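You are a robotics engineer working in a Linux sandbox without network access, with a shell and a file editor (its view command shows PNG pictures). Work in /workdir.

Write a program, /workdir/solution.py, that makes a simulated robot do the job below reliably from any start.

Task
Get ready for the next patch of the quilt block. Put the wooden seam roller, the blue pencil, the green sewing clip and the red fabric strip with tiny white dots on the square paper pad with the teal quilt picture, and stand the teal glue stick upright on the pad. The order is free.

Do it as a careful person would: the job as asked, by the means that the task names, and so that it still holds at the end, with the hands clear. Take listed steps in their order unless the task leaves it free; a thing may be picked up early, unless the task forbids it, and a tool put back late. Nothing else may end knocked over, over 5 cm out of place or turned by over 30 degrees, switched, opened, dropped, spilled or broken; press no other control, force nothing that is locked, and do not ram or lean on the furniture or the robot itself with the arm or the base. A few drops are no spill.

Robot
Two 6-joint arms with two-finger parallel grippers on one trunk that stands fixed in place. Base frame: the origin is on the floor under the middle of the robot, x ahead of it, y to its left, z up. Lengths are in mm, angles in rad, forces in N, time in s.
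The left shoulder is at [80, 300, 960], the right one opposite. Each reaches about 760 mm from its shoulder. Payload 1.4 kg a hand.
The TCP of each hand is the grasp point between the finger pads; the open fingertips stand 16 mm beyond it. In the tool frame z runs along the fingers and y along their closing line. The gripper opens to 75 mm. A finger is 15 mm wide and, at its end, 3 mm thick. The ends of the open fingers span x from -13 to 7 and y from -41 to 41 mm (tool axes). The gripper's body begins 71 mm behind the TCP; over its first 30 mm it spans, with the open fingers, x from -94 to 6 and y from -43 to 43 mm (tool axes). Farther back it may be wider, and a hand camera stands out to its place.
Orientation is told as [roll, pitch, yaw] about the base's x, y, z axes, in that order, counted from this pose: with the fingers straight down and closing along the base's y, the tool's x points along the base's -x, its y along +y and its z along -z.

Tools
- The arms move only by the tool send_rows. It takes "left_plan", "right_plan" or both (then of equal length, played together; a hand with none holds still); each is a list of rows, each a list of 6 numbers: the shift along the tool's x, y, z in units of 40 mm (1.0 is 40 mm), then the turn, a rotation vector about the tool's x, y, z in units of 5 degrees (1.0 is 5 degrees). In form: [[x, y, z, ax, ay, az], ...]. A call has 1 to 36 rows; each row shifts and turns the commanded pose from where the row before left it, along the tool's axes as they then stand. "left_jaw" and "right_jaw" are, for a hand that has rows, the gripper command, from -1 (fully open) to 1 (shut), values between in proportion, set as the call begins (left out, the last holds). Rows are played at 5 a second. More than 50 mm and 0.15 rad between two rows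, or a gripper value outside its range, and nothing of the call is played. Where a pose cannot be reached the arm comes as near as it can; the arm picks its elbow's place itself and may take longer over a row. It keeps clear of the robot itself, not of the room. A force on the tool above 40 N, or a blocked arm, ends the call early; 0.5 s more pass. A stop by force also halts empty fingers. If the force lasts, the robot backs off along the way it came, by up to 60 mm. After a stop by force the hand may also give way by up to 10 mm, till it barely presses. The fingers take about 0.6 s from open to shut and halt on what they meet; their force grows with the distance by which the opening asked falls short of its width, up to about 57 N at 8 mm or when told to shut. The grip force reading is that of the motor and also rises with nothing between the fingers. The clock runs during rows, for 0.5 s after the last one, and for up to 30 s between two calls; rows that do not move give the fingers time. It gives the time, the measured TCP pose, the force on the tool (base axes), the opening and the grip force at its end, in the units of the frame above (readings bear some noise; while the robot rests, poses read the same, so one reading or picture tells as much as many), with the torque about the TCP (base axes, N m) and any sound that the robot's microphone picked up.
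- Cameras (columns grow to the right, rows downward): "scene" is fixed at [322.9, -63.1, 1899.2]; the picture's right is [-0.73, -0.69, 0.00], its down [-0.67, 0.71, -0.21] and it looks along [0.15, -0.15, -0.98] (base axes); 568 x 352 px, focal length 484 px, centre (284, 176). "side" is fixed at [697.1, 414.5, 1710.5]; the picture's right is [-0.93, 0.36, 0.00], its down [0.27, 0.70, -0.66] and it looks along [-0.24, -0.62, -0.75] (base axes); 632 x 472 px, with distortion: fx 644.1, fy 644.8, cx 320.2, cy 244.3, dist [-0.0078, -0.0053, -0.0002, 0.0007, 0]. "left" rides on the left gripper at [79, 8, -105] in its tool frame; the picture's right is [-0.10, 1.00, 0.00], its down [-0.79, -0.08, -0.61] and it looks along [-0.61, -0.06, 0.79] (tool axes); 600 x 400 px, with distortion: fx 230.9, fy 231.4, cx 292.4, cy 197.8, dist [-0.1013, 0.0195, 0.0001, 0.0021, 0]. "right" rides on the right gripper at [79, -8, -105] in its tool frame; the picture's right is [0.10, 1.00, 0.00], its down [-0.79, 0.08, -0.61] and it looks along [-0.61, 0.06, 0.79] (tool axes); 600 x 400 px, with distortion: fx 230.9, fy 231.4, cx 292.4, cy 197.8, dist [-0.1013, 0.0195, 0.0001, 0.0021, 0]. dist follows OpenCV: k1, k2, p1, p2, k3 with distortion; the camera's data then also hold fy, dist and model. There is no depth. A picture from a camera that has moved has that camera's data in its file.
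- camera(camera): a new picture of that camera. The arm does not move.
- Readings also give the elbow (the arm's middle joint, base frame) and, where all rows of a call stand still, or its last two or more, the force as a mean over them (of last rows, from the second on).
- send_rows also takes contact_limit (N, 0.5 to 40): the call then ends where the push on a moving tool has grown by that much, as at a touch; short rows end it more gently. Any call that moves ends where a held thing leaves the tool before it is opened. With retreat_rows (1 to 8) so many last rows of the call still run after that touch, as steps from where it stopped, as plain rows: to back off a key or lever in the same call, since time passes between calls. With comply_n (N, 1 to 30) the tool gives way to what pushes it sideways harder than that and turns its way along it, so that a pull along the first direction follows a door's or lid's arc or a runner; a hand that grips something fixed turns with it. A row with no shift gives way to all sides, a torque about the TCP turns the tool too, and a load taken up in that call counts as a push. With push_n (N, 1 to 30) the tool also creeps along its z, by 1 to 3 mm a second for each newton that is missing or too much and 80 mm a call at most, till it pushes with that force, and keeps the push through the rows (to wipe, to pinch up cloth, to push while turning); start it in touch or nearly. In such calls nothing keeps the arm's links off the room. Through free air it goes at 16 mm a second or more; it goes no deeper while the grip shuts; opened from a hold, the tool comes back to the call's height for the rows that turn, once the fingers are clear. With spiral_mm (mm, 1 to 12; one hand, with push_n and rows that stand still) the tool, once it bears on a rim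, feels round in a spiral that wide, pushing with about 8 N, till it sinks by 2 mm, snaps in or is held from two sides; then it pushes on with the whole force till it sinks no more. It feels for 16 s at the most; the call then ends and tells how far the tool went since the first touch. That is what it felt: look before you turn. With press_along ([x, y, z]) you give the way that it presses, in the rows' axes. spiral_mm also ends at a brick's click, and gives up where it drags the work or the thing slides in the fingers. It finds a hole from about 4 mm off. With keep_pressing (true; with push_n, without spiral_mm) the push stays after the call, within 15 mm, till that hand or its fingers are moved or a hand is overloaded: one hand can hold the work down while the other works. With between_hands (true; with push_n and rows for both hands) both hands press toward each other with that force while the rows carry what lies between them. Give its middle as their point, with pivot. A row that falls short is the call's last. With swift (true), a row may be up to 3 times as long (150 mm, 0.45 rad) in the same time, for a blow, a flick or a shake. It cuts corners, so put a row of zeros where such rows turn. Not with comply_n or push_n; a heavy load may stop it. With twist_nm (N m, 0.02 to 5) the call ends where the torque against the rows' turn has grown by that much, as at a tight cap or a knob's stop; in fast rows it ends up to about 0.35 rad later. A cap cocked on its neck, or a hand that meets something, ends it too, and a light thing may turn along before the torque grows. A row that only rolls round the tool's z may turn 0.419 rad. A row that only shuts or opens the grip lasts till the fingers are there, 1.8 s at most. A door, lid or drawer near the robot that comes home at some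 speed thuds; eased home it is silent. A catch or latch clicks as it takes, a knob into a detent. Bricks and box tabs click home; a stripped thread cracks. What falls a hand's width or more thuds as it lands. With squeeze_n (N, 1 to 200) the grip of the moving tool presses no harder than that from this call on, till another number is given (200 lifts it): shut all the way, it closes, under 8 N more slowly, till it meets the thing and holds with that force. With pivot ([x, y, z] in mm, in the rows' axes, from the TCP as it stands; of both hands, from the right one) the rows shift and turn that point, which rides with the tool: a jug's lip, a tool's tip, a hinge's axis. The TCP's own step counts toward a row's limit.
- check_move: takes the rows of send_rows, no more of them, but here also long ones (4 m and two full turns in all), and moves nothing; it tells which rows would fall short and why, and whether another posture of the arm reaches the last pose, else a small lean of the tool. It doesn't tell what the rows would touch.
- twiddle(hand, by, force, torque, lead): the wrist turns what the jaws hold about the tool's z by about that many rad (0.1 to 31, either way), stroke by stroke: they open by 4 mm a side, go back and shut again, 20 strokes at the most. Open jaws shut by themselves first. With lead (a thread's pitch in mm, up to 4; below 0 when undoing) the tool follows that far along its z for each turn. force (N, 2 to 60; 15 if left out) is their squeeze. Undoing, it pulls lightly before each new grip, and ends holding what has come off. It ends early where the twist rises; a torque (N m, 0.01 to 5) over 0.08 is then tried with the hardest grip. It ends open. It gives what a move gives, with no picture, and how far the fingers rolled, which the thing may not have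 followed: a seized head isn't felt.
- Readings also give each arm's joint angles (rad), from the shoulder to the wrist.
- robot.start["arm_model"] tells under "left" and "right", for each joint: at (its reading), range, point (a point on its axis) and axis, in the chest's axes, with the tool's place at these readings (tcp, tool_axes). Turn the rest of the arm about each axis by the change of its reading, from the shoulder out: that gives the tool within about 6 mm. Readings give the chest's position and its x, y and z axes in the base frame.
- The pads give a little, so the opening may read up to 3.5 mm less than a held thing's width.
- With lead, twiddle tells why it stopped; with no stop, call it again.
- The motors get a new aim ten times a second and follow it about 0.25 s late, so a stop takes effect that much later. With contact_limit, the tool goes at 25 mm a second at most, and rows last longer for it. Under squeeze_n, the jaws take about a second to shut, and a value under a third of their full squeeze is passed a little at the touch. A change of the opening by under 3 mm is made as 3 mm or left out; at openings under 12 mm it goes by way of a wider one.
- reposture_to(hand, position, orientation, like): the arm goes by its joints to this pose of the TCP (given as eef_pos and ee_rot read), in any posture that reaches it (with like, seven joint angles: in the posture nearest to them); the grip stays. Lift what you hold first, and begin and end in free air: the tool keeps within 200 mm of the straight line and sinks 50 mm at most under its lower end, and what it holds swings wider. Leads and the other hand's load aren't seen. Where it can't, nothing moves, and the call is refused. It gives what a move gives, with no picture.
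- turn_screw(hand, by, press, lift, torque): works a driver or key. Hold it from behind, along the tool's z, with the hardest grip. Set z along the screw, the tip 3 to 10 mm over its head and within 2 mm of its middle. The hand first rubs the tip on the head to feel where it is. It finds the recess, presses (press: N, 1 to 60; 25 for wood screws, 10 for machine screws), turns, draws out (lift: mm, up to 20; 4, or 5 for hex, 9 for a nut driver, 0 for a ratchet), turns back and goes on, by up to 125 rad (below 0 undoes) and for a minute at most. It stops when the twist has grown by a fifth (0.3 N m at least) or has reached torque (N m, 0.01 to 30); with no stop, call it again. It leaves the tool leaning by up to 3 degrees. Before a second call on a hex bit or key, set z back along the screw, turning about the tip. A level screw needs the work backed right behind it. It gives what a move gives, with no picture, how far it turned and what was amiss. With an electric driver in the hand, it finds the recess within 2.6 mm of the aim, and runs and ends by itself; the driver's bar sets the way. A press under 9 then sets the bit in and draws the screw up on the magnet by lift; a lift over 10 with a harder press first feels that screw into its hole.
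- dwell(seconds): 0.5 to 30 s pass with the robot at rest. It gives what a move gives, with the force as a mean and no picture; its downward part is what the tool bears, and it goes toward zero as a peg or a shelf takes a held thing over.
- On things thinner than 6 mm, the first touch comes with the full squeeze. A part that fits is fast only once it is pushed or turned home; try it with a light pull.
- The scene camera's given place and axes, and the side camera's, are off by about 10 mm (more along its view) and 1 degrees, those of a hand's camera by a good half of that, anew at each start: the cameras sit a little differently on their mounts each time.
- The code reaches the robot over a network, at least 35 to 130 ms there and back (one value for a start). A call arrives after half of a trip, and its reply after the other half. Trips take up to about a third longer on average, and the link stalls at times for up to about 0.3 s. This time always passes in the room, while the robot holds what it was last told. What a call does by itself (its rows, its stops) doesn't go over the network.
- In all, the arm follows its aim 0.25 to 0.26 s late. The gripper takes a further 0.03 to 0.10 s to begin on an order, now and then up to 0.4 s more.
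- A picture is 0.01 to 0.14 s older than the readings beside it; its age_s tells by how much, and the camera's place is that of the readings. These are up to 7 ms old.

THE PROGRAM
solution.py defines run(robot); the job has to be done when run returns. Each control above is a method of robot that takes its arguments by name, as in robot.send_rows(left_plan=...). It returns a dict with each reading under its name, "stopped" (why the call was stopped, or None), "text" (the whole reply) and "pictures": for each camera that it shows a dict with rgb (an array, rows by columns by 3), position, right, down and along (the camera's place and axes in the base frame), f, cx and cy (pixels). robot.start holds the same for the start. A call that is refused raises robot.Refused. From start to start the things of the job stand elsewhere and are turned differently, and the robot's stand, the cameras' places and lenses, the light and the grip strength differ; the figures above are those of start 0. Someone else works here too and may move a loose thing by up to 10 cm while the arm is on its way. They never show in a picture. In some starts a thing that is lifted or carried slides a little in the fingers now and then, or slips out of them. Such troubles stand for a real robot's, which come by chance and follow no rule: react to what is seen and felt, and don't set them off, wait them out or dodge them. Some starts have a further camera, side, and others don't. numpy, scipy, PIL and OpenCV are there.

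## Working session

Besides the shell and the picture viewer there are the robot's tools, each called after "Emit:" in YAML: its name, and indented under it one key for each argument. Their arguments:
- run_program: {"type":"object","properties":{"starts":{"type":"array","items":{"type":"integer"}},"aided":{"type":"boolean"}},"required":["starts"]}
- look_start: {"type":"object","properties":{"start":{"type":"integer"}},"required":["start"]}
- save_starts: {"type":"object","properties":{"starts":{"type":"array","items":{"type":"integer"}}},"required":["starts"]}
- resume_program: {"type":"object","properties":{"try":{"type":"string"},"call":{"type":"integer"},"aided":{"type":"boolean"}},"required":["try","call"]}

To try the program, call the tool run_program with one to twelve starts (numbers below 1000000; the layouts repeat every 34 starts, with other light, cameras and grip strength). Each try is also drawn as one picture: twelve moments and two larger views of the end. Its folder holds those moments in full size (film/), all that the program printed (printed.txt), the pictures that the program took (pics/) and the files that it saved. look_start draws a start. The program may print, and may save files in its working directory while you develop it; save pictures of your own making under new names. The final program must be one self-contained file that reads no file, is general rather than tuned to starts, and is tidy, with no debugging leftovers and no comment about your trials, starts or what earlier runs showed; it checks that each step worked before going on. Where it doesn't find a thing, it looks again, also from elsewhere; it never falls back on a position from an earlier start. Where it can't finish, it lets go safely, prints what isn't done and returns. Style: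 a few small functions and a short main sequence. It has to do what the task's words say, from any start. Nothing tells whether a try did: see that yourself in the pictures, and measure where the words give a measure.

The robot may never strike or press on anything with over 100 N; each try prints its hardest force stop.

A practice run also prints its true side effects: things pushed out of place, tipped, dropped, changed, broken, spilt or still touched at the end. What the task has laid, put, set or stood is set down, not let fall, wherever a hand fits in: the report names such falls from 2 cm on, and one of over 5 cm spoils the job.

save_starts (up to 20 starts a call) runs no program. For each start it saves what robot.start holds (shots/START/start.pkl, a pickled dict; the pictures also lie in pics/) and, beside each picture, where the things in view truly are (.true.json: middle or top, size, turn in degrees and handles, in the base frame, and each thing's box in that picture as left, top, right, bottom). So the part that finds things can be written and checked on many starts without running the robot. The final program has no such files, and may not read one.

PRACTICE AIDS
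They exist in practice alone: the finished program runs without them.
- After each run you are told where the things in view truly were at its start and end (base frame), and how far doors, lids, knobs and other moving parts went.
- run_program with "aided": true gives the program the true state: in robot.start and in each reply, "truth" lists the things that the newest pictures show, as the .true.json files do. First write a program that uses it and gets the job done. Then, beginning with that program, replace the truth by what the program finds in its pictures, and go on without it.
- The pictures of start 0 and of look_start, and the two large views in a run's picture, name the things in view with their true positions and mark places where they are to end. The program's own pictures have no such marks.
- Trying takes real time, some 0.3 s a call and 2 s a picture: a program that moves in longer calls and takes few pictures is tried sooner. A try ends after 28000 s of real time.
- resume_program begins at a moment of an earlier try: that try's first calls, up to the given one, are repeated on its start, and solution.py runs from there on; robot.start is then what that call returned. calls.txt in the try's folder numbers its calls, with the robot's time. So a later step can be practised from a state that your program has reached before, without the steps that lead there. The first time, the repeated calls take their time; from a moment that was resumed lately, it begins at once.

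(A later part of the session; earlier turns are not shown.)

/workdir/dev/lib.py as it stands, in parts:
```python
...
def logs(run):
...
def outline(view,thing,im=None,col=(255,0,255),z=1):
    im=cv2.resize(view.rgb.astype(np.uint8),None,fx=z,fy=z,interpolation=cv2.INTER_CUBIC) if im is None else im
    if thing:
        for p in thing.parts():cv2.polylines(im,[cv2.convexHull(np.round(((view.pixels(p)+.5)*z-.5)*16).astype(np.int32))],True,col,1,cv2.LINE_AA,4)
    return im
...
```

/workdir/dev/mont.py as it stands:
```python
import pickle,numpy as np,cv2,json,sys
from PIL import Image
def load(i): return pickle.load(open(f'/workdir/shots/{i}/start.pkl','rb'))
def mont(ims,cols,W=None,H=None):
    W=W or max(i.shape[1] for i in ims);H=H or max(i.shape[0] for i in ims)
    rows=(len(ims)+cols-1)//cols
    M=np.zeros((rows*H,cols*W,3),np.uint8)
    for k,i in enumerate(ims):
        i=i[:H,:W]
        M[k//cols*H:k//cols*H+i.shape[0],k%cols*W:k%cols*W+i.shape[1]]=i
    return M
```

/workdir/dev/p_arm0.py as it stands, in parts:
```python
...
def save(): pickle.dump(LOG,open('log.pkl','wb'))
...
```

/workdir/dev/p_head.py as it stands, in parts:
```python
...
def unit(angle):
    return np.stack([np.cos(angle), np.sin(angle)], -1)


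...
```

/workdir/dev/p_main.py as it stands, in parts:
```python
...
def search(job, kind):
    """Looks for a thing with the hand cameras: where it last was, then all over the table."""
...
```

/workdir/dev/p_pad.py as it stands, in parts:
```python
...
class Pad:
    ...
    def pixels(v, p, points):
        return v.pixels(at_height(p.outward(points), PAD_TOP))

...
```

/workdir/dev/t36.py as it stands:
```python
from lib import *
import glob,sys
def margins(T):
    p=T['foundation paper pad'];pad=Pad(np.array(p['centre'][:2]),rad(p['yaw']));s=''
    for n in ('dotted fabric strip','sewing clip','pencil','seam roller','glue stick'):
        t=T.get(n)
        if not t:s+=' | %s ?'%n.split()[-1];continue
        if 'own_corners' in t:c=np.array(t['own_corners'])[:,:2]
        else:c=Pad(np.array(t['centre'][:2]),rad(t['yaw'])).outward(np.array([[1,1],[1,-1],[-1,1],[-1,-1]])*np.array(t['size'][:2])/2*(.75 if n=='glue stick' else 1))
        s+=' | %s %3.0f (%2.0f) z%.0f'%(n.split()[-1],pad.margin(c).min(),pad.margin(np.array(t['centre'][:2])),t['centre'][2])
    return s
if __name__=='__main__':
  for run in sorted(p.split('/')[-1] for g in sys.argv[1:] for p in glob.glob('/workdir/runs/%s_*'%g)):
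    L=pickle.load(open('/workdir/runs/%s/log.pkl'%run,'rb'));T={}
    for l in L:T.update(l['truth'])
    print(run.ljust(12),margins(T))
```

Emit:
run_program:
  starts: [28,62,96,130,66,65,100]
  aided: true

```text
start 28: the program ran to its end; ended at 361 s after 164 calls; force stops 0; side effects: none; picture: runs/028_start28/film.png
truly, at the start (base frame, mm): dotted fabric strip middle [589.0, -176.0, 902.0], its own corners [[540.0, -152.0, 900.0], [546.0, -188.0, 900.0], [638.0, -198.0, 900.0], [632.0, -161.0, 900.0]], 100% lying open; foundation paper pad middle [508.0, 15.0, 903.0], turned 90.0 degrees; seam roller middle [549.0, 197.0, 911.0], turned -69.0 degrees; pencil middle [467.0, -321.0, 904.0], turned -65.0 degrees; glue stick middle [660.0, -30.0, 942.0], turned -90.0 degrees; green clip jaw middle [413.0, -204.0, 908.0], turned to -0.0 degrees (shut 0.0, open 36.0); seam roller wheel middle [571.0, 139.0, 915.0], turned to 9.5 degrees (shut 0.0, open 360.0); iron cord middle [669.0, 465.0, 921.0]; seam allowance ruler middle [723.0, -345.0, 904.0], turned -4.0 degrees; dark striped fabric strip middle [733.0, -251.0, 903.0], its own corners [[666.0, -217.0, 903.0], [665.0, -254.0, 903.0], [800.0, -282.0, 904.0], [801.0, -245.0, 904.0]], 100% lying open; dark leafy fabric strip middle [734.0, -256.0, 905.0], its own corners [[668.0, -221.0, 904.0], [666.0, -257.0, 903.0], [800.0, -288.0, 903.0], [802.0, -252.0, 905.0]], 100% lying open; pale dotted fabric strip middle [733.0, -167.0, 903.0], its own corners [[680.0, -133.0, 903.0], [678.0, -170.0, 903.0], [787.0, -198.0, 903.0], [788.0, -161.0, 903.0]], 100% lying open
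truly, at the end (base frame, mm): dotted fabric strip middle [539.0, -25.0, 909.0], its own corners [[488.0, -20.0, 907.0], [504.0, -52.0, 907.0], [590.0, -29.0, 907.0], [572.0, 5.0, 907.0]], 100% lying open; foundation paper pad middle [508.0, 21.0, 903.0], turned 90.0 degrees; seam roller middle [508.0, 67.0, 918.0], turned -2.0 degrees; pencil middle [499.0, 24.0, 911.0], turned -1.0 degrees; sewing clip middle [461.0, -2.0, 911.0], turned 15.0 degrees; glue stick middle [452.0, -41.0, 947.0], turned -34.0 degrees
truly, parts that move: green clip jaw turns from 0 (shut) to 36 (open) degrees: -0 at the start, -0 to -0 on the way, -0 at the end; seam roller wheel turns from 0 (shut) to 360 (open) degrees: 9.5 at the start, 9.3 to 18.1 on the way, 18.1 at the end; iron heat dial turns from 0 (shut) to 210 (open) degrees: 0 at the start, 0 to 0 on the way, 0 at the end; iron steam button slides from 0 (shut) to 4 (open) mm: -0 at the start, -0 to -0 on the way, -0 at the end; thread tension dial turns from -90 (shut) to 90 (open) degrees: -0 at the start, -0 to -0 on the way, -0 at the end; bobbin cover slides from 0 (shut) to 45 (open) mm: 0 at the start, 0 to 0 on the way, 0 at the end; sewing machine power switch turns from -14 (shut) to 14 (open) degrees: 14 at the start, 14 to 14 on the way, 14 at the end; iron spray button slides from 0 (shut) to 4 (open) mm: -0 at the start, -0 to -0 on the way, -0 at the end
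All five things are on the pad.
sim 361 s, real 247 s

start 62: the program ran to its end; ended at 460 s after 213 calls; force stops 0; side effects: none; picture: runs/028_start62/film.png
truly, at the start (base frame, mm): dotted fabric strip middle [589.0, -176.0, 902.0], its own corners [[540.0, -152.0, 900.0], [546.0, -188.0, 900.0], [638.0, -198.0, 900.0], [632.0, -161.0, 900.0]], 100% lying open; foundation paper pad middle [508.0, 15.0, 903.0], turned 90.0 degrees; seam roller middle [549.0, 197.0, 911.0], turned -69.0 degrees; pencil middle [467.0, -321.0, 904.0], turned -65.0 degrees; glue stick middle [660.0, -30.0, 942.0], turned -90.0 degrees; green clip jaw middle [413.0, -204.0, 908.0], turned to -0.0 degrees (shut 0.0, open 36.0); seam roller wheel middle [571.0, 139.0, 915.0], turned to 9.5 degrees (shut 0.0, open 360.0); iron cord middle [669.0, 465.0, 921.0]; seam allowance ruler middle [723.0, -345.0, 904.0], turned -4.0 degrees; dark striped fabric strip middle [733.0, -251.0, 903.0], its own corners [[666.0, -217.0, 903.0], [665.0, -254.0, 903.0], [800.0, -282.0, 904.0], [801.0, -245.0, 904.0]], 100% lying open; dark leafy fabric strip middle [734.0, -256.0, 905.0], its own corners [[668.0, -221.0, 904.0], [666.0, -257.0, 903.0], [800.0, -288.0, 903.0], [802.0, -252.0, 905.0]], 100% lying open
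truly, at the end (base frame, mm): dotted fabric strip middle [545.0, 23.0, 909.0], its own corners [[496.0, 4.0, 907.0], [524.0, -15.0, 907.0], [593.0, 38.0, 907.0], [565.0, 62.0, 907.0]], 100% lying open; foundation paper pad middle [508.0, 12.0, 903.0], turned 91.0 degrees; seam roller middle [451.0, 25.0, 918.0], turned -73.0 degrees; pencil middle [503.0, -67.0, 911.0], turned 5.0 degrees; sewing clip middle [495.0, 49.0, 911.0], turned 31.0 degrees; glue stick middle [562.0, -34.0, 947.0], turned -72.0 degrees
truly, parts that move: green clip jaw turns from 0 (shut) to 36 (open) degrees: -0 at the start, -0 to -0 on the way, -0 at the end; seam roller wheel turns from 0 (shut) to 360 (open) degrees: 9.5 at the start, 9.2 to 20.4 on the way, 20.4 at the end; iron heat dial turns from 0 (shut) to 210 (open) degrees: 0 at the start, 0 to 0 on the way, 0 at the end; thread tension dial turns from -90 (shut) to 90 (open) degrees: -0 at the start, -0 to -0 on the way, -0 at the end; thread take-up lever turns from 0 (shut) to 48 (open) degrees: 0.2 at the start, 0.2 to 0.2 on the way, 0.2 at the end; bobbin cover slides from 0 (shut) to 45 (open) mm: 0 at the start, 0 to 0 on the way, 0 at the end; sewing machine power switch turns from -14 (shut) to 14 (open) degrees: 14 at the start, 14 to 14 on the way, 14 at the end; iron steam button slides from 0 (shut) to 4 (open) mm: -0 at the start, -0 to -0 on the way, -0 at the end
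All five things are on the pad.
sim 460 s, real 272 s

start 96: the program ran to its end; ended at 359 s after 168 calls; force stops 0; side effects: none; picture: runs/028_start96/film.png
truly, at the start (base frame, mm): dotted fabric strip middle [589.0, -176.0, 902.0], its own corners [[540.0, -152.0, 900.0], [546.0, -188.0, 900.0], [638.0, -198.0, 900.0], [632.0, -161.0, 900.0]], 100% lying open; foundation paper pad middle [508.0, 15.0, 903.0], turned 90.0 degrees; seam roller middle [549.0, 197.0, 911.0], turned -69.0 degrees; pencil middle [467.0, -321.0, 904.0], turned -65.0 degrees; glue stick middle [660.0, -30.0, 942.0], turned -90.0 degrees; green clip jaw middle [413.0, -204.0, 908.0], turned to -0.0 degrees (shut 0.0, open 36.0); seam roller wheel middle [571.0, 139.0, 915.0], turned to 9.5 degrees (shut 0.0, open 360.0); iron cord middle [669.0, 465.0, 921.0]; seam allowance ruler middle [723.0, -345.0, 904.0], turned -4.0 degrees; dark striped fabric strip middle [733.0, -251.0, 903.0], its own corners [[666.0, -217.0, 903.0], [665.0, -254.0, 903.0], [800.0, -282.0, 904.0], [801.0, -245.0, 904.0]], 100% lying open; dark leafy fabric strip middle [734.0, -256.0, 905.0], its own corners [[668.0, -221.0, 904.0], [666.0, -257.0, 903.0], [800.0, -288.0, 903.0], [802.0, -252.0, 905.0]], 100% lying open; pale dotted fabric strip middle [733.0, -167.0, 903.0], its own corners [[680.0, -133.0, 903.0], [678.0, -170.0, 903.0], [787.0, -198.0, 903.0], [788.0, -161.0, 903.0]], 100% lying open
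truly, at the end (base frame, mm): dotted fabric strip middle [544.0, -21.0, 911.0], its own corners [[496.0, -42.0, 907.0], [526.0, -58.0, 907.0], [591.0, -10.0, 907.0], [566.0, 16.0, 908.0]], 92% lying open; foundation paper pad middle [509.0, 21.0, 903.0], turned 90.0 degrees; seam roller middle [500.0, 75.0, 918.0], turned 0.0 degrees; pencil middle [514.0, 25.0, 911.0], turned 14.0 degrees; sewing clip middle [464.0, -32.0, 911.0], turned -1.0 degrees; glue stick middle [433.0, 42.0, 947.0], turned -121.0 degrees
truly, parts that move: green clip jaw turns from 0 (shut) to 36 (open) degrees: -0 at the start, -0 to -0 on the way, -0 at the end; seam roller wheel turns from 0 (shut) to 360 (open) degrees: 9.5 at the start, -129.4 to 9.5 on the way, -118.7 at the end; iron heat dial turns from 0 (shut) to 210 (open) degrees: 0 at the start, 0 to 0 on the way, 0 at the end; iron steam button slides from 0 (shut) to 4 (open) mm: -0 at the start, -0 to -0 on the way, -0 at the end; thread tension dial turns from -90 (shut) to 90 (open) degrees: -0 at the start, -0 to -0 on the way, -0 at the end; bobbin cover slides from 0 (shut) to 45 (open) mm: 0 at the start, 0 to 0 on the way, 0 at the end; sewing machine power switch turns from -14 (shut) to 14 (open) degrees: 14 at the start, 14 to 14 on the way, 14 at the end; iron spray button slides from 0 (shut) to 4 (open) mm: -0 at the start, -0 to -0 on the way, -0 at the end
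All five things are on the pad.
sim 359 s, real 238 s

start 130: the program ran to its end; ended at 369 s after 164 calls; force stops 0; side effects: none; picture: runs/028_start130/film.png
truly, at the start (base frame, mm): dotted fabric strip middle [589.0, -176.0, 902.0], its own corners [[540.0, -152.0, 900.0], [546.0, -188.0, 900.0], [638.0, -198.0, 900.0], [632.0, -161.0, 900.0]], 100% lying open; foundation paper pad middle [508.0, 15.0, 903.0], turned 90.0 degrees; seam roller middle [549.0, 197.0, 911.0], turned -69.0 degrees; pencil middle [467.0, -321.0, 904.0], turned -65.0 degrees; sewing clip middle [413.0, -205.0, 904.0], turned 77.0 degrees; glue stick middle [660.0, -30.0, 942.0], turned -90.0 degrees; green clip jaw middle [413.0, -204.0, 908.0], turned to -0.0 degrees (shut 0.0, open 36.0); seam roller wheel middle [571.0, 139.0, 915.0], turned to 9.5 degrees (shut 0.0, open 360.0); iron cord middle [669.0, 465.0, 921.0]; seam allowance ruler middle [723.0, -345.0, 904.0], turned -4.0 degrees; dark striped fabric strip middle [733.0, -251.0, 903.0], its own corners [[666.0, -217.0, 903.0], [665.0, -254.0, 903.0], [800.0, -282.0, 904.0], [801.0, -245.0, 904.0]], 100% lying open; dark leafy fabric strip middle [734.0, -256.0, 905.0], its own corners [[668.0, -221.0, 904.0], [666.0, -257.0, 903.0], [800.0, -288.0, 903.0], [802.0, -252.0, 905.0]], 100% lying open; pale dotted fabric strip middle [733.0, -167.0, 903.0], its own corners [[680.0, -133.0, 903.0], [678.0, -170.0, 903.0], [787.0, -198.0, 903.0], [788.0, -161.0, 903.0]], 100% lying open
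truly, at the end (base frame, mm): dotted fabric strip middle [437.0, -10.0, 909.0], its own corners [[425.0, -61.0, 907.0], [458.0, -48.0, 907.0], [446.0, 41.0, 907.0], [412.0, 26.0, 907.0]], 100% lying open; foundation paper pad middle [507.0, 17.0, 903.0], turned 90.0 degrees; seam roller middle [517.0, 5.0, 918.0], turned -46.0 degrees; pencil middle [497.0, 77.0, 911.0], turned 5.0 degrees; sewing clip middle [497.0, -44.0, 911.0], turned 45.0 degrees; glue stick middle [552.0, 38.0, 947.0], turned -122.0 degrees
truly, parts that move: green clip jaw turns from 0 (shut) to 36 (open) degrees: -0 at the start, -0 to -0 on the way, -0 at the end; seam roller wheel turns from 0 (shut) to 360 (open) degrees: 9.5 at the start, 9.5 to 10.8 on the way, 10.8 at the end; iron heat dial turns from 0 (shut) to 210 (open) degrees: 0 at the start, 0 to 0 on the way, 0 at the end; iron steam button slides from 0 (shut) to 4 (open) mm: -0 at the start, -0 to -0 on the way, -0 at the end; thread tension dial turns from -90 (shut) to 90 (open) degrees: -0 at the start, -0 to -0 on the way, -0 at the end; bobbin cover slides from 0 (shut) to 45 (open) mm: 0 at the start, 0 to 0 on the way, 0 at the end; sewing machine power switch turns from -14 (shut) to 14 (open) degrees: 14 at the start, 14 to 14 on the way, 14 at the end; iron spray button slides from 0 (shut) to 4 (open) mm: -0 at the start, -0 to -0 on the way, -0 at the end
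All five things are on the pad.
sim 368 s, real 239 s

start 66: the program ran to its end; ended at 488 s after 225 calls; force stops 0; side effects: none; picture: runs/028_start66/film.png
truly, at the start (base frame, mm): dotted fabric strip middle [589.0, -76.0, 902.0], its own corners [[540.0, -52.0, 900.0], [546.0, -88.0, 900.0], [638.0, -98.0, 900.0], [632.0, -61.0, 900.0]], 100% lying open; foundation paper pad middle [487.0, 107.0, 903.0], turned 91.0 degrees; seam roller middle [488.0, 387.0, 911.0], turned -107.0 degrees; pencil middle [578.0, -190.0, 904.0], turned -73.0 degrees; sewing clip middle [549.0, -24.0, 904.0], turned -52.0 degrees; glue stick middle [660.0, 70.0, 942.0], turned -90.0 degrees; seam roller wheel middle [470.0, 328.0, 915.0], turned to 9.5 degrees (shut 0.0, open 360.0); green clip jaw middle [550.0, -25.0, 908.0], turned to -0.0 degrees (shut 0.0, open 36.0); seam allowance ruler middle [723.0, -245.0, 904.0], turned -4.0 degrees; glue stick cap middle [660.0, 70.0, 982.0], turned -90.0 degrees; spare bobbin middle [678.0, -537.0, 912.0], turned -90.0 degrees
truly, at the end (base frame, mm): dotted fabric strip middle [456.0, 82.0, 915.0], its own corners [[407.0, 69.0, 907.0], [427.0, 54.0, 907.0], [506.0, 92.0, 913.0], [488.0, 109.0, 907.0]], 59% lying open; foundation paper pad middle [491.0, 99.0, 903.0], turned 91.0 degrees; seam roller middle [488.0, 152.0, 918.0], turned -178.0 degrees; pencil middle [487.0, 40.0, 911.0], turned 22.0 degrees; sewing clip middle [547.0, 95.0, 911.0], turned 7.0 degrees; glue stick middle [557.0, 37.0, 947.0], turned -9.0 degrees
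truly, parts that move: seam roller wheel turns from 0 (shut) to 360 (open) degrees: 9.5 at the start, 7.9 to 9.5 on the way, 8.1 at the end; green clip jaw turns from 0 (shut) to 36 (open) degrees: -0 at the start, -0 to -0 on the way, -0 at the end; iron heat dial turns from 0 (shut) to 210 (open) degrees: 0 at the start, 0 to 0 on the way, 0 at the end; iron steam button slides from 0 (shut) to 4 (open) mm: -0 at the start, -0 to -0 on the way, -0 at the end; sewing machine power switch turns from -14 (shut) to 14 (open) degrees: 14 at the start, 14 to 14 on the way, 14 at the end; speed slider slides from 0 (shut) to 40 (open) mm: 0 at the start, 0 to 0 on the way, 0 at the end; stitch length dial turns from -60 (shut) to 60 (open) degrees: -60 at the start, -60 to -60 on the way, -60 at the end; thread tension dial turns from -90 (shut) to 90 (open) degrees: -0 at the start, -0 to -0 on the way, -0 at the end
All five things are on the pad.
sim 488 s, real 295 s

start 65: the program ran to its end; ended at 377 s after 174 calls; force stops 0; side effects: none; picture: runs/028_start65/film.png
truly, at the start (base frame, mm): dotted fabric strip middle [539.0, -26.0, 902.0], its own corners [[490.0, -2.0, 900.0], [496.0, -38.0, 900.0], [588.0, -48.0, 900.0], [582.0, -11.0, 900.0]], 100% lying open; foundation paper pad middle [398.0, 167.0, 903.0], turned -164.0 degrees; seam roller middle [460.0, 436.0, 911.0], turned -109.0 degrees; pencil middle [405.0, -186.0, 904.0], turned 111.0 degrees; sewing clip middle [506.0, -102.0, 904.0], turned 46.0 degrees; glue stick middle [610.0, 120.0, 942.0], turned -90.0 degrees; seam roller wheel middle [440.0, 378.0, 915.0], turned to 9.5 degrees (shut 0.0, open 360.0); glue stick cap middle [610.0, 120.0, 982.0],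 turned -90.0 degrees; spare bobbin middle [628.0, -487.0, 912.0], turned -90.0 degrees; wound bobbin middle [668.0, -487.0, 912.0], turned -90.0 degrees
truly, at the end (base frame, mm): dotted fabric strip middle [396.0, 211.0, 910.0], its own corners [[381.0, 160.0, 907.0], [415.0, 175.0, 907.0], [410.0, 260.0, 915.0], [409.0, 232.0, 909.0]], 84% lying open; foundation paper pad middle [399.0, 169.0, 903.0], turned -165.0 degrees; seam roller middle [464.0, 163.0, 918.0], turned 107.0 degrees; pencil middle [348.0, 147.0, 911.0], turned 86.0 degrees; sewing clip middle [382.0, 134.0, 911.0], turned 75.0 degrees; glue stick middle [422.0, 121.0, 947.0], turned -88.0 degrees; iron cord middle [619.0, 615.0, 921.0]; wound bobbin middle [628.0, -523.0, 912.0], turned -90.0 degrees; spare bobbin middle [628.0, -487.0, 912.0], turned -90.0 degrees; seam roller wheel middle [446.0, 223.0, 922.0], turned to 9.2 degrees (shut 0.0, open 360.0); spare bobbin middle [668.0, -523.0, 912.0], turned -90.0 degrees
truly, parts that move: seam roller wheel turns from 0 (shut) to 360 (open) degrees: 9.5 at the start, 8.2 to 9.5 on the way, 9.2 at the end; green clip jaw turns from 0 (shut) to 36 (open) degrees: -0 at the start, -0 to -0 on the way, -0 at the end; iron heat dial turns from 0 (shut) to 210 (open) degrees: 0 at the start, 0 to 0 on the way, 0 at the end; sewing machine power switch turns from -14 (shut) to 14 (open) degrees: 14 at the start, 14 to 14 on the way, 14 at the end; speed slider slides from 0 (shut) to 40 (open) mm: 0 at the start, 0 to 0 on the way, 0 at the end; stitch length dial turns from -60 (shut) to 60 (open) degrees: -60 at the start, -60 to -60 on the way, -60 at the end; sew button slides from 0 (shut) to 4 (open) mm: -0 at the start, -0 to -0 on the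 way, -0 at the end; reverse button slides from 0 (shut) to 4 (open) mm: -0 at the start, -0 to -0 on the way, -0 at the end
All five things are on the pad.
sim 377 s, real 247 s

start 100: the program ran to its end; ended at 414 s after 193 calls; force stops 0; side effects: none; picture: runs/028_start100/film.png
truly, at the start (base frame, mm): dotted fabric strip middle [589.0, -76.0, 902.0], its own corners [[540.0, -52.0, 900.0], [546.0, -88.0, 900.0], [638.0, -98.0, 900.0], [632.0, -61.0, 900.0]], 100% lying open; foundation paper pad middle [487.0, 107.0, 903.0], turned 91.0 degrees; seam roller middle [488.0, 387.0, 911.0], turned -107.0 degrees; pencil middle [578.0, -190.0, 904.0], turned -73.0 degrees; sewing clip middle [549.0, -24.0, 904.0], turned -52.0 degrees; glue stick middle [660.0, 70.0, 942.0], turned -90.0 degrees; seam roller wheel middle [470.0, 328.0, 915.0], turned to 9.5 degrees (shut 0.0, open 360.0); green clip jaw middle [550.0, -25.0, 908.0], turned to -0.0 degrees (shut 0.0, open 36.0); seam allowance ruler middle [723.0, -245.0, 904.0], turned -4.0 degrees; glue stick cap middle [660.0, 70.0, 982.0], turned -90.0 degrees; spare bobbin middle [678.0, -537.0, 912.0], turned -90.0 degrees
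truly, at the end (base frame, mm): dotted fabric strip middle [518.0, 64.0, 911.0], its own corners [[473.0, 35.0, 907.0], [503.0, 24.0, 907.0], [564.0, 87.0, 907.0], [532.0, 106.0, 907.0]], 97% lying open; foundation paper pad middle [493.0, 102.0, 903.0], turned 91.0 degrees; seam roller middle [493.0, 155.0, 918.0], turned -163.0 degrees; pencil middle [489.0, 108.0, 911.0], turned 21.0 degrees; sewing clip middle [435.0, 55.0, 911.0], turned -44.0 degrees; glue stick middle [554.0, 40.0, 947.0], turned -21.0 degrees
truly, parts that move: seam roller wheel turns from 0 (shut) to 360 (open) degrees: 9.5 at the start, 8.8 to 9.5 on the way, 9 at the end; green clip jaw turns from 0 (shut) to 36 (open) degrees: -0 at the start, -0 to 0.3 on the way, -0 at the end; iron heat dial turns from 0 (shut) to 210 (open) degrees: 0 at the start, 0 to 0 on the way, 0 at the end; sewing machine power switch turns from -14 (shut) to 14 (open) degrees: 14 at the start, 14 to 14 on the way, 14 at the end; speed slider slides from 0 (shut) to 40 (open) mm: 0 at the start, 0 to 0 on the way, 0 at the end; stitch length dial turns from -60 (shut) to 60 (open) degrees: -60 at the start, -60 to -60 on the way, -60 at the end; thread tension dial turns from -90 (shut) to 90 (open) degrees: -0 at the start, -0 to -0 on the way, -0 at the end; thread take-up lever turns from 0 (shut) to 48 (open) degrees: 0.2 at the start, 0.2 to 0.2 on the way, 0.2 at the end
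All five things are on the pad.
sim 414 s, real 253 s
```

```bash
cd /workdir/dev; python3 t36.py 028; for r in 28 62 96 130 66 65 100; do echo == $r; grep -E "PLAN|STOP|<<<<|pick w|MOVED|grip cost" ../runs/028_start$r/dbg.txt | cut -c1-170 | tail -n +1 | grep -vE "pick w (1\.|10|11|5\.|6\.)" ; done
```

```text
028_start100  | strip  14 (54) z911 | clip  20 (36) z911 | pencil   9 (86) z911 | roller  -1 (39) z918 | stick  17 (29) z947
028_start130  | strip   0 (25) z909 | clip  15 (31) z911 | pencil  -1 (32) z911 | roller  19 (80) z918 | stick  37 (50) z947
028_start28   | strip  13 (46) z909 | clip  30 (48) z911 | pencil  -0 (86) z911 | roller  20 (46) z918 | stick  17 (30) z947
028_start62   | strip  10 (58) z909 | clip  41 (55) z911 | pencil   3 (13) z911 | roller  -2 (38) z918 | stick  30 (42) z947
028_start65   | strip  10 (54) z910 | clip  48 (66) z911 | pencil   4 (37) z911 | roller   5 (31) z918 | stick  31 (43) z947
028_start66   | strip  10 (60) z915 | clip  22 (39) z911 | pencil  -1 (33) z911 | roller  14 (39) z918 | stick  18 (29) z947
028_start96   | strip  13 (50) z911 | clip  33 (39) z911 | pencil   6 (88) z911 | roller  14 (38) z918 | stick   6 (19) z947
== 28
  94.3 PLAN fabric strip right tilt 35 lean 0 skew 0 [ 567.3 -165.8] -> [510.1 -20.5] -165 m18
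 148.8 PLAN sewing clip right tilt 25 lean -0 skew 0 [ 392. -194.] -> [438.1   1.8] 15 m28
 199.4 PAD MOVED [-0.5  6.6] -0.7024298278026297
 199.4 PLAN pencil right tilt 40 lean 0 skew 0 [ 446.1 -311.6] -> [487.   35.5] 179 m9
 210.1   find#12 hand pencil: [ 450.2 -322.9]  115 c0.90 m-340 err [11.4 -2.1] -0 <<<<
 242.9   find#14 hand pencil: [489.   34.5]  179 c0.86 m7 err [10.5  1.3] 0 <<<<
 250.9 PLAN seam roller left tilt 35 lean 0 skew 0 [531.6 197.5] -> [487.9  75.4] -0 m21
 270.6   pick w 26.6 57.6 [ 0.1 -0.   0.9]
 300.1 PLAN glue stick right tilt 70 lean 0 skew 20 [638. -22.] -> [433.6 -26.8] 75 m20
 318.6   pick w 22.9 57.8 [14.   0.   4.9]
== 62
 103.8 PLAN fabric strip right tilt 40 lean 0 skew 0 [ 574.  -172.8] -> [519.5  21.6] -150 m19
 157.6 PLAN sewing clip right tilt 35 lean -0 skew 0 [ 397.9 -204. ] -> [474.3  53. ] -150 m44
 214.2 PAD MOVED [-1.5  4.3] -0.0935029207972456
 214.2 PLAN pencil right tilt 30 lean 0 skew 0 [ 454.3 -324.9] -> [495.4 -37.1] -165 m7
 256.8   find#14 hand pencil: [510.6 -32. ] -165 c0.89 m-8 err [17.1  2.5] -0 <<<<
 263.6   find#-1 scene pencil: NONE true (array([494.7, -39. ]), np.float64(15.0), 911.0, 0) <<<<
 263.6 PLAN seam roller left tilt 25 lean 9 skew 0 [537.7 190.5] -> [432.3  30.4] -75 m8
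 284.0   pick w 26.4 58.0 [2.  0.  2.2]
 311.4 PAD MOVED [-2.4 -1.5] 0.216357929966934
 311.4   find#-1 scene pencil: NONE true (array([492.7, -40. ]), np.float64(15.0), 911.0, 0) <<<<
 311.4 PLAN pencil right tilt 30 lean 9 skew -8 [510.6 -32. ] -> [488.7 -56.6] -180 m9
 351.8   find#24 hand pencil: [510.6 -50.4] -175 c0.87 m-13 err [28.5  6.1] 0 <<<<
 358.5 PAD MOVED [ 0.9 -2.1] 0.32875520414546
 358.5   find#-1 scene pencil: NONE true (array([482.7, -59. ]), np.float64(5.0), 911.0, 0) <<<<
 358.5 PLAN pencil right tilt 30 lean 9 skew -8 [510.6 -50.4] -> [490.  -58.7] -179 m9
 396.7   find#29 hand pencil: [511.4 -60. ] -175 c0.90 m-12 err [24.   2.8] -0 <<<<
 403.5 PAD MOVED [ 2.5 -4. ] 0.5876875237437237
 403.5 PLAN glue stick right tilt 70 lean 0 skew 30 [645. -28.] -> [551.1 -25.5] 46 m24
 414.9   grip cost 13 [650. -22.]
 417.1   grip cost 12 [651. -22.]
 422.1   pick w 23.4 57.9 [12.9 -0.   5.3]
 439.6   find#34 hand stick: [531. -43.]    0 up c0.78 m21 err [  5.7 -18.4] 0 <<<<
== 96
  89.5 PLAN fabric strip right tilt 35 lean 0 skew 0 [ 582.7 -156.4] -> [535.1 -11. ] -150 m9
 136.3   find#4 hand strip: [550.3  -2.9] -143 c0.77 m2 err [12.3 -3.1] -1 <<<<
 143.7 PLAN sewing clip right tilt 25 lean -0 skew 0 [ 406.3 -183.8] -> [458.6 -19.3] -1 m31
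 193.4 PAD MOVED [1.4 6. ] -0.35091748896026215
 193.4 PLAN pencil right tilt 35 lean 0 skew 0 [ 461.6 -306. ] -> [505.4  40.3] -166 m12
 235.4   find#14 hand pencil: [522.2  48.5] -166 c0.86 m-5 err [12.8  1.3] 1 <<<<
 242.9 PLAN seam roller left tilt 35 lean 0 skew 0 [550.4 206.7] -> [497.3  94.1] -1 m12
 269.8   pick w 26.8 58.5 [1.8 0.  0.4]
 296.9 PLAN glue stick right tilt 70 lean 0 skew 30 [655. -13.] -> [442.7  59. ] -1 m19
 308.1   find#22 hand stick: [668.  -8.]    0 up c0.88 m-81 err [-4.1 12.3] -0 <<<<
 310.2   find#23 hand stick: [671.  -9.]    0 up c0.84 m-84 err [-3.2 15.3] -0 <<<<
 316.3   pick w 22.2 57.9 [-0.5  0.   0.2]
== 130
 100.4 PLAN fabric strip right tilt 35 lean 0 skew 0 [ 602.4 -186.4] -> [453.6 -30.5] -90 m7
 114.5   find#3 hand strip: [ 610.4 -186.7]  171 c0.75 m-124 err [9.1 0.5] -3 <<<<
 158.3 PLAN sewing clip right tilt 30 lean 0 skew 0 [ 423.5 -214.8] -> [511.7 -53.2] -135 m19
 205.8 PAD MOVED [-1.1  2.5] -0.4943243555847855
 205.8 PLAN pencil right tilt 40 lean 9 skew 0 [ 479.3 -335. ] -> [521.   70.6] 179 m9
 216.5   find#13 hand pencil: [ 480.  -341.3]  114 c0.90 m-336 err [10.3 -3.2] -1 <<<<
 248.4   find#15 hand pencil: [530.   69.6] -176 c0.90 m0 err [19.6  0.8] -1 <<<<
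 257.6 PLAN seam roller left tilt 35 lean 0 skew 0 [566. 178.] -> [537.9  -5.9] -46 m17
 277.9   pick w 26.6 58.2 [1.2 0.  0.7]
 309.0 PLAN glue stick left tilt 70 lean 0 skew -30 [672. -40.] -> [574.1  25. ] -61 m28
 323.2   find#23 hand stick: [685. -35.]    0 up c0.89 m-84 err [-5.6 12. ] -0 <<<<
 328.1   pick w 23.8 58.0 [14.2  0.   5.5]
== 66
  99.5 PLAN fabric strip right tilt 40 lean 0 skew 8 [570.5 -62.2] -> [453.5  65. ] -164 m9
 125.0   pick w 0.0 39.5 None
 140.7 PLAN fabric strip right tilt 40 lean 9 skew 0 [576.1 -63.8] -> [507.4  70.1] -164 m9
 164.4   pick w 0.0 38.9 None
 180.1 PLAN fabric strip right tilt 40 lean 9 skew 0 [576.7 -70.9] -> [430.6  96.2] -134 m10
 203.8   pick w 0.0 37.1 None
 219.5 PLAN fabric strip right tilt 40 lean 0 skew 0 [573.8 -67.1] -> [435.  100.8] -164 m9
 272.5 PLAN sewing clip left tilt 40 lean 9 skew 0 [531.3 -10.8] -> [529.1 115.4] 1 m18
 320.8 PAD MOVED [ 2.1 -4.2] -0.22905688234859534
 320.8 PLAN pencil right tilt 40 lean 9 skew 16 [ 560.6 -180.9] -> [473.1  56.5] -165 m8
 330.5   find#23 hand pencil: [ 560.  -189.4]  107 c0.87 m-296 err [10.6 -3.2] 0 <<<<
 335.1   find#24 hand pencil: [ 557.1 -190.3]  106 c0.89 m-297 err [10.6 -6.2] -1 <<<<
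 376.0 PAD MOVED [ 2.  -4.2] 0.3870595477380546
 376.0 PLAN seam roller left tilt 30 lean 0 skew 0 [471.  390.7] -> [460.5 164.7] -179 m12
 392.4   pick w 27.0 50.7 [ 0.4 -0.   0.8]
 419.9 PLAN glue stick left tilt 70 lean 0 skew -50 [643.  81.] -> [538.6  49.6] 31 m16
 441.2   pick w 23.2 51.0 [0.3 0.  0. ]
== 65
  90.1 PLAN fabric strip right tilt 40 lean -0 skew 0 [514.9 -36. ] -> [371.3 188.6] -119 m19
 148.7 PLAN sewing clip right tilt 30 lean 0 skew 0 [ 481.2 -112.4] -> [349.8 116.9] -104 m47
 200.2 PLAN pencil right tilt 25 lean -9 skew 0 [ 380.  -194.7] -> [317.9 142.1] 91 m12
 256.0 PLAN seam roller left tilt 20 lean 0 skew 0 [428.7 416.9] -> [429.7 159.7] 106 m7
 274.3   pick w 27.0 49.9 [ 1.2 -0.   1.5]
 313.1 PAD MOVED [2.9 0.6] 0.12391956840429863
 313.1 PLAN glue stick right tilt 70 lean 0 skew 30 [585. 112.] -> [391.6 106.7] 31 m28
 336.5   pick w 24.0 50.3 [1.4 0.  0.3]
== 100
  95.8 PLAN fabric strip right tilt 40 lean 0 skew 8 [611.7 -91.5] -> [540.   46.9] -149 m9
 123.8   pick w 0.0 39.7 None
 139.3 PLAN fabric strip right tilt 40 lean 9 skew 0 [615.2 -90.5] -> [535.5  46.8] -149 m9
 194.2 PAD MOVED [ 5.8 -4.7] 0.49571923456164635
 194.2 PLAN sewing clip left tilt 45 lean 0 skew 0 [571.3 -40.3] -> [456.3  35. ] -43 m22
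 244.8 PLAN pencil right tilt 40 lean 9 skew 16 [ 602.3 -210. ] -> [512.9  95.4] -163 m12
 255.0   find#15 hand pencil: [ 600.9 -215.6]  108 c0.88 m-296 err [10.  -2.6] 0 <<<<
 259.3   find#16 hand pencil: [ 598.7 -215.3]  107 c0.89 m-296 err [ 9.  -4.6] -1 <<<<
 292.7   find#18 hand pencil: [518.7  97. ] -158 c0.86 m8 err [10.4  1.2] 0 <<<<
 301.9 PLAN seam roller left tilt 25 lean -0 skew 0 [503.7 362.8] -> [502.6 135.7] -163 m14
 318.3   pick w 27.2 51.6 [ 0.9 -0.   0.5]
 346.3 PLAN glue stick left tilt 70 lean 0 skew -60 [681.  56.] -> [482.9  53.8] 17 m48
 357.3   grip cost 1000 [683.  50.]
 357.3 PLAN glue stick left tilt 70 lean 0 skew -50 [683.  50.] -> [578.4  25.5] 17 m16
 370.7   pick w 22.7 51.0 [-0.2 -0.  -1.2]
```

View /workdir/runs/028_start66/film.png

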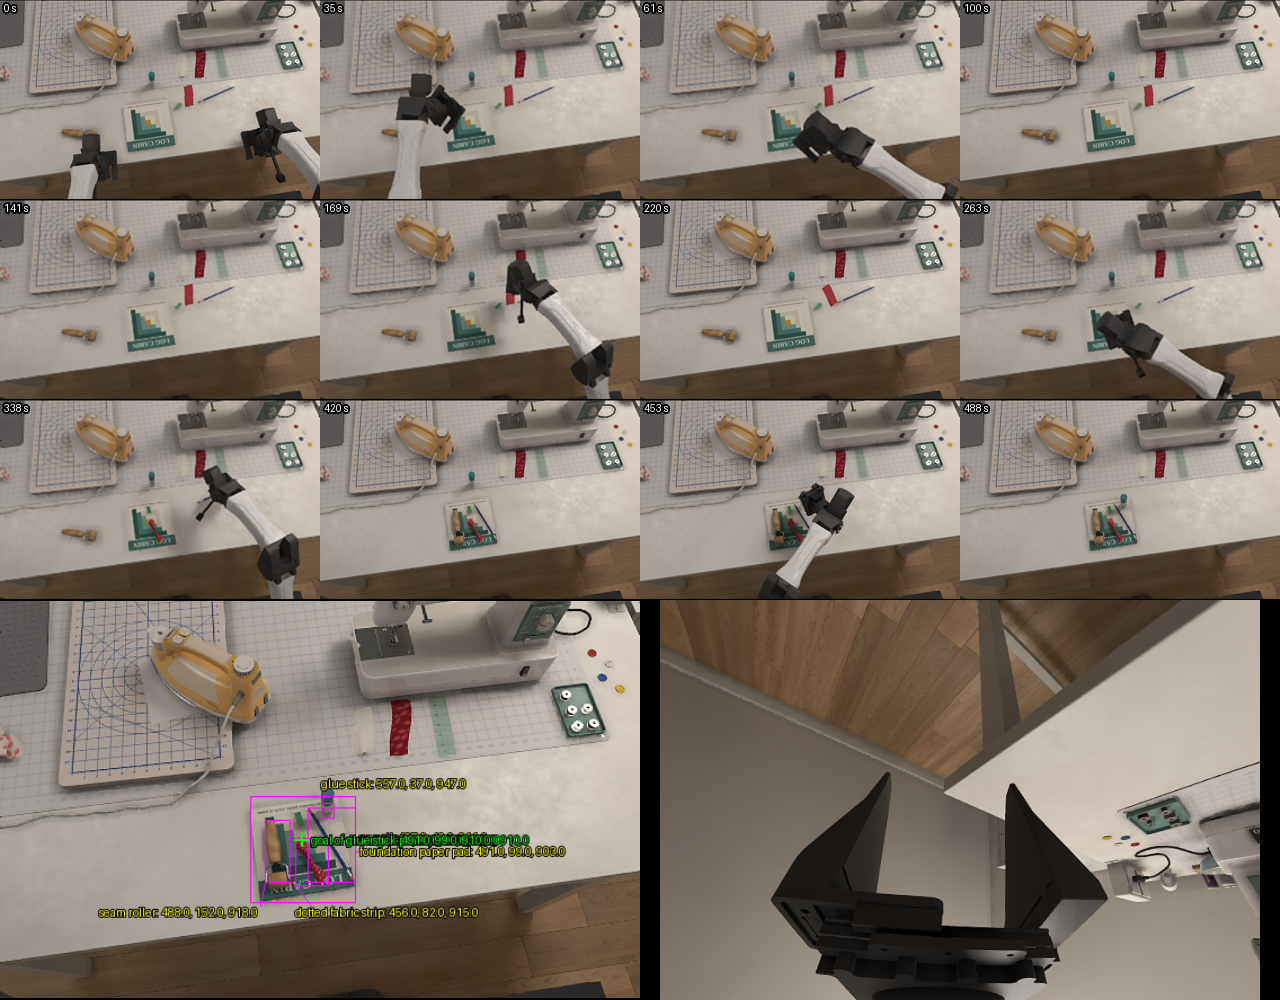

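```bash
cd /workdir/dev; for r in 28 62 96 130 66 65 100; do echo == $r; awk '/PLAN glue/{f=1} f' ../runs/028_start$r/dbg.txt | grep -E "touch|pick|carried|cal" | cut -c1-200; done; grep -h "hand pencil" ../runs/02[0-8]_*/dbg.txt | grep -o "err \[[^]]*\]" | tr -d '[]' | awk '{print int($2/3+100.5)*3-300}' | sort -n | uniq -c; sed -n '/PLAN fabric/,/PLAN sewing/p' ../runs/028_start66/dbg.txt | cut -c1-200
```

```text
== 28
 318.6   pick w 22.9 57.8 [14.   0.   4.9]
 327.4   carried True w 22.9 over [ 2.8  0.2 25.5]
 327.4   carried TRUE [433.6 -30.7] -35 {'tilt': 2, 'foot_top_z': [934.0, 1015.0]} INHAND [-4.4  1.1 -7.1]
 334.5   touch err [ 0.3  0.6 -1.1] lag [-0.6 -0.8  3.2] level -0.2 w 22.9
== 62
 422.1   pick w 23.4 57.9 [12.9 -0.   5.3]
 427.1   carried True w 23.4 over [-1.5  2.1 12.6]
 427.1   carried TRUE [542.7 -29.8] -74 {'tilt': 2, 'foot_top_z': [920.0, 1001.0]} INHAND [-8.6 -0.1 -8.2]
 432.4   touch err [-0.8 -0.5  2.7] lag [-2.1  2.2 -0.1] level -0.3 w 23.4
== 96
 316.3   pick w 22.2 57.9 [-0.5  0.   0.2]
 324.8   carried True w 22.2 over [ 2.4  2.2 35.5]
 324.8   carried TRUE [430.3  63.9] -121 {'tilt': 1, 'foot_top_z': [944.0, 1025.0]} INHAND [-14.5   3.3  -7.1]
 331.4   touch err [-0.3  0.1 -2.4] lag [0.7 0.9 7.9] level 0.6 w 22.2
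== 130
 328.1   pick w 23.8 58.0 [14.2  0.   5.5]
 334.1   carried True w 23.8 over [ 0.4 -1.3 13.4]
 334.1   carried TRUE [562.3  24. ] -121 {'tilt': 2, 'foot_top_z': [918.0, 999.0]} INHAND [ -5.9  -9.9 -11.1]
 341.1   touch err [-0.2 -0.9  3.7] lag [-1.5  0.8 -3. ] level 0.8 w 23.8
== 66
 441.2   pick w 23.2 51.0 [0.3 0.  0. ]
 452.7   carried True w 23.2 over [ 0.5  0.3 27.1]
 452.7   carried TRUE [540.4  48.8] -9 {'tilt': 0, 'foot_top_z': [934.0, 1014.0]} INHAND [ 0.8 -1.6 -9.7]
 460.0   touch err [ 0.4 -0.3  0.3] lag [ 0.8 -0.2  4.3] level -0.1 w 23.2
== 65
 336.5   pick w 24.0 50.3 [1.4 0.  0.3]
 343.0   carried True w 24.0 over [ 0.7 -2.6 30.3]
 343.0   carried TRUE [393.5 104.9] -88 {'tilt': 3, 'foot_top_z': [937.0, 1018.0]} INHAND [ 2.1  0.4 -8.9]
 349.6   touch err [0.4 2.3 2.9] lag [ 0.3 -3.3  2.6] level 0.3 w 24.0
== 100
 370.7   pick w 22.7 51.0 [-0.2 -0.  -1.2]
 380.1   carried True w 22.7 over [-1.8  1.6 27.1]
 380.1   carried TRUE [571.8  26.5] -23 {'tilt': 0, 'foot_top_z': [935.0, 1015.0]} INHAND [-4.6  0.8 -8.8]
 385.4   touch err [ 0.7 -1.3 -0.8] lag [-1.2 -0.4  7.4] level -0.5 w 22.7
      2 -12
      5 -9
      3 -6
      9 -3
     52 0
     59 3
     49 6
     59 9
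     21 12
      2 15
      4 18
      1 21
      2 24
      1 30
  99.5 PLAN fabric strip right tilt 40 lean 0 skew 8 [570.5 -62.2] -> [453.5  65. ] -164 m9
 111.1   find#1 hand strip: [570.7 -66.3]  172 c0.87 m-119 err [-0.9 -2. ] -1
 115.1   find#2 hand strip: [572.4 -68.5]  171 c0.88 m-122 err [ 1.1 -4. ] -3
 122.4   touch err [9.  1.7 0.8] lag [ 8.7  3.  16.2] level 0.7 w 31.9
 125.0   pick w 0.0 39.5 None
 133.6   find#3 hand strip: [576.4 -67.9]  171 c0.88 m-122 err [ 0.  -2.5] -2
 140.7 PLAN fabric strip right tilt 40 lean 9 skew 0 [576.1 -63.8] -> [507.4  70.1] -164 m9
 151.3   find#5 hand strip: [576.8 -67.9]  171 c0.87 m-122 err [ 0.4 -2.5] -2
 155.3   find#6 hand strip: [577.4 -70.1]  169 c0.88 m-125 err [ 1.3 -4.5] -4
 162.3   touch err [ 0.2 -1.1  3.2] lag [ 0.3  0.2 11.5] level 7.2 w 49.9
 164.4   pick w 0.0 38.9 None
 172.9   find#7 hand strip: [577.8 -75.3]  168 c0.87 m-131 err [ 0.6 -2.8] -3
 180.1 PLAN fabric strip right tilt 40 lean 9 skew 0 [576.7 -70.9] -> [430.6  96.2] -134 m10
 190.7   find#9 hand strip: [576.9 -75.1]  168 c0.87 m-131 err [-0.4 -2.7] -3
 194.7   find#10 hand strip: [577.6 -76.3]  168 c0.88 m-132 err [ 0.6 -3.8] -3
 201.8   touch err [ 0.1 -0.4  2.9] lag [ 1.2  1.  18.4] level 7.0 w 49.9
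 203.8   pick w 0.0 37.1 None
 212.5   find#11 hand strip: [574.4 -70.1] -167 c0.86 m-126 err [ 0.6 -0.8] -1
 219.5 PLAN fabric strip right tilt 40 lean 0 skew 0 [573.8 -67.1] -> [435.  100.8] -164 m9
 229.7   find#13 hand strip: [573.7 -71.2] -168 c0.85 m-126 err [-0.5 -1.8] -2
 233.6   find#14 hand strip: [576.  -72.8] -168 c0.85 m-128 err [ 1.5 -3.8] -2
 238.9   touch err [ 0.9 -1.4 -0.2] lag [ 0.5  1.4 20. ] level 0.1 w 49.9
 241.1   pick w 1.7 46.5 [ 2.1  0.  -2.7]
 249.2   carried True w 1.7 over [ 1.7 -0.6 25.8]
 249.2   carried TRUE [439.7  98.4] 23 {'top_z': 948.0, 'lies_open': 0.49} INHAND [ 2.5 -2.5  4. ]
 255.4   touch err [0.8 1.6 3.4] lag [ 1.5 -0.9 -1.4] level 0.5 w 1.7
 263.4   find#16 hand strip: [442.   98.3] -156 c0.43 m16 err [ 3.7 -2.5] 5
 272.5 PLAN sewing clip left tilt 40 lean 9 skew 0 [531.3 -10.8] -> [529.1 115.4] 1 m18
```

```bash
cd /workdir/dev; export OMP_NUM_THREADS=1; cat > t41.py <<'P'
from lib import *
L=logs('028_start62');ims=[]
for i in 12,14,24,29:
    l=L[i];im=outline(l['view'],l['got'])
    xy,y,t=l['true']
    for s in (-87,87):cv2.circle(im,tuple(np.round(l['view'].pixels(np.r_[xy+s*unit(y),t['centre'][2]])).astype(int)),3,(0,255,0),1)
    ims.append(im);print(t)
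Image.fromarray(mont(ims,2)).save('z.png')
P
python3 t41.py
```

```text
{'name': 'pencil', 'centre': [467.0, -321.0, 904.0], 'size': [172.0, 8.0, 8.0], 'yaw': -65.0, 'tilt': 0, 'foot_top_z': [900.0, 908.0]}
{'name': 'pencil', 'centre': [510.0, -41.0, 911.0], 'size': [172.0, 8.0, 8.0], 'yaw': 15.0, 'tilt': 0, 'foot_top_z': [907.0, 915.0]}
{'name': 'pencil', 'centre': [498.0, -61.0, 911.0], 'size': [172.0, 8.0, 8.0], 'yaw': 5.0, 'tilt': 0, 'foot_top_z': [907.0, 915.0]}
{'name': 'pencil', 'centre': [503.0, -67.0, 911.0], 'size': [172.0, 8.0, 8.0], 'yaw': 5.0, 'tilt': 18, 'foot_top_z': [906.0, 916.0]}
```

View /workdir/dev/z.png

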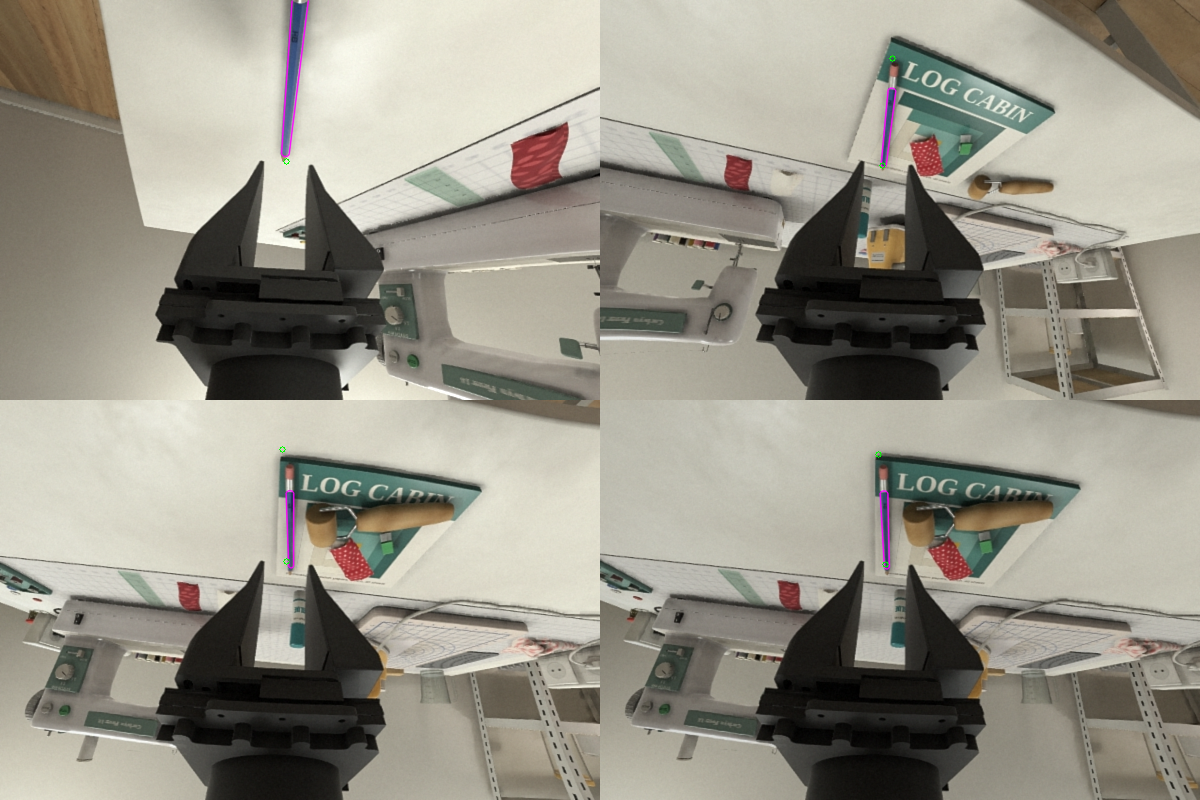

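```bash
cd /workdir/dev; python3 - <<'P'
import glob,re
rows=[]
for f in sorted(glob.glob('../runs/0[12]*/dbg.txt')):
    if int(f.split('/')[2][:3])<14:continue
    cur=None
    for l in open(f):
        if 'PLAN' in l and 'NO PLAN' not in l:cur=re.search(r'strip (\w+) tilt (\S+) lean (\S+) skew (\S+)',l);t=None
        elif cur and 'touch err' in l and t is None:t=l.split('touch')[1].strip()
        elif cur and 'pick w' in l:
            rows.append((f.split('/')[2],cur.group(2),abs(int(cur.group(3))),'None' not in l,t));cur=None
import collections
c=collections.Counter((r[2],r[4].split()[-1][:1],r[3]) for r in rows);print(sorted(c.items()))
for r in rows:
    if not r[3] or r[2]:print(*r)
P
```

```text
[((0, '3', False), 8), ((0, '3', True), 47), ((0, '4', True), 3), ((0, '5', True), 8), ((9, '3', False), 2), ((9, '4', False), 2), ((9, '4', True), 1)]
014_start7 35 0 False err [7.1 2.4 2.2] lag [5.3 4.2 8.5] level 1.4 w 32.0
016_start39 30 0 False err [ 9.5 -0.4  1.5] lag [8.8 1.2 7.4] level 0.5 w 31.9
017_start52 30 0 False err [ 6.7 -0.4  2.7] lag [5.3 1.9 6.2] level 0.5 w 31.9
018_start75 40 0 False err [8.9 3.6 2.1] lag [ 8.2  4.4 17.7] level 1.3 w 32.0
019_start73 30 0 False err [8.  0.3 1.4] lag [7.1 1.  7.7] level 0.5 w 32.0
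019_start78 40 9 False err [10.8 -6.   6.1] lag [10.2 -5.9 14.4] level -7.7 w 32.0
019_start80 20 0 False err [4.5 1.4 1. ] lag [4.4 2.2 7.2] level 0.5 w 32.0
020_start78 40 9 False err [ 7.4 -4.1  6.5] lag [ 6.6 -5.2 11.3] level -7.6 w 32.0
028_start100 40 0 False err [5.3 2.7 1.6] lag [5.  4.7 6.6] level 1.0 w 32.0
028_start100 40 9 True err [ 0.5 -0.5  3. ] lag [ 0.8  2.2 19. ] level 6.8 w 49.9
028_start66 40 0 False err [9.  1.7 0.8] lag [ 8.7  3.  16.2] level 0.7 w 31.9
028_start66 40 9 False err [ 0.2 -1.1  3.2] lag [ 0.3  0.2 11.5] level 7.2 w 49.9
028_start66 40 9 False err [ 0.1 -0.4  2.9] lag [ 1.2  1.  18.4] level 7.0 w 49.9
```

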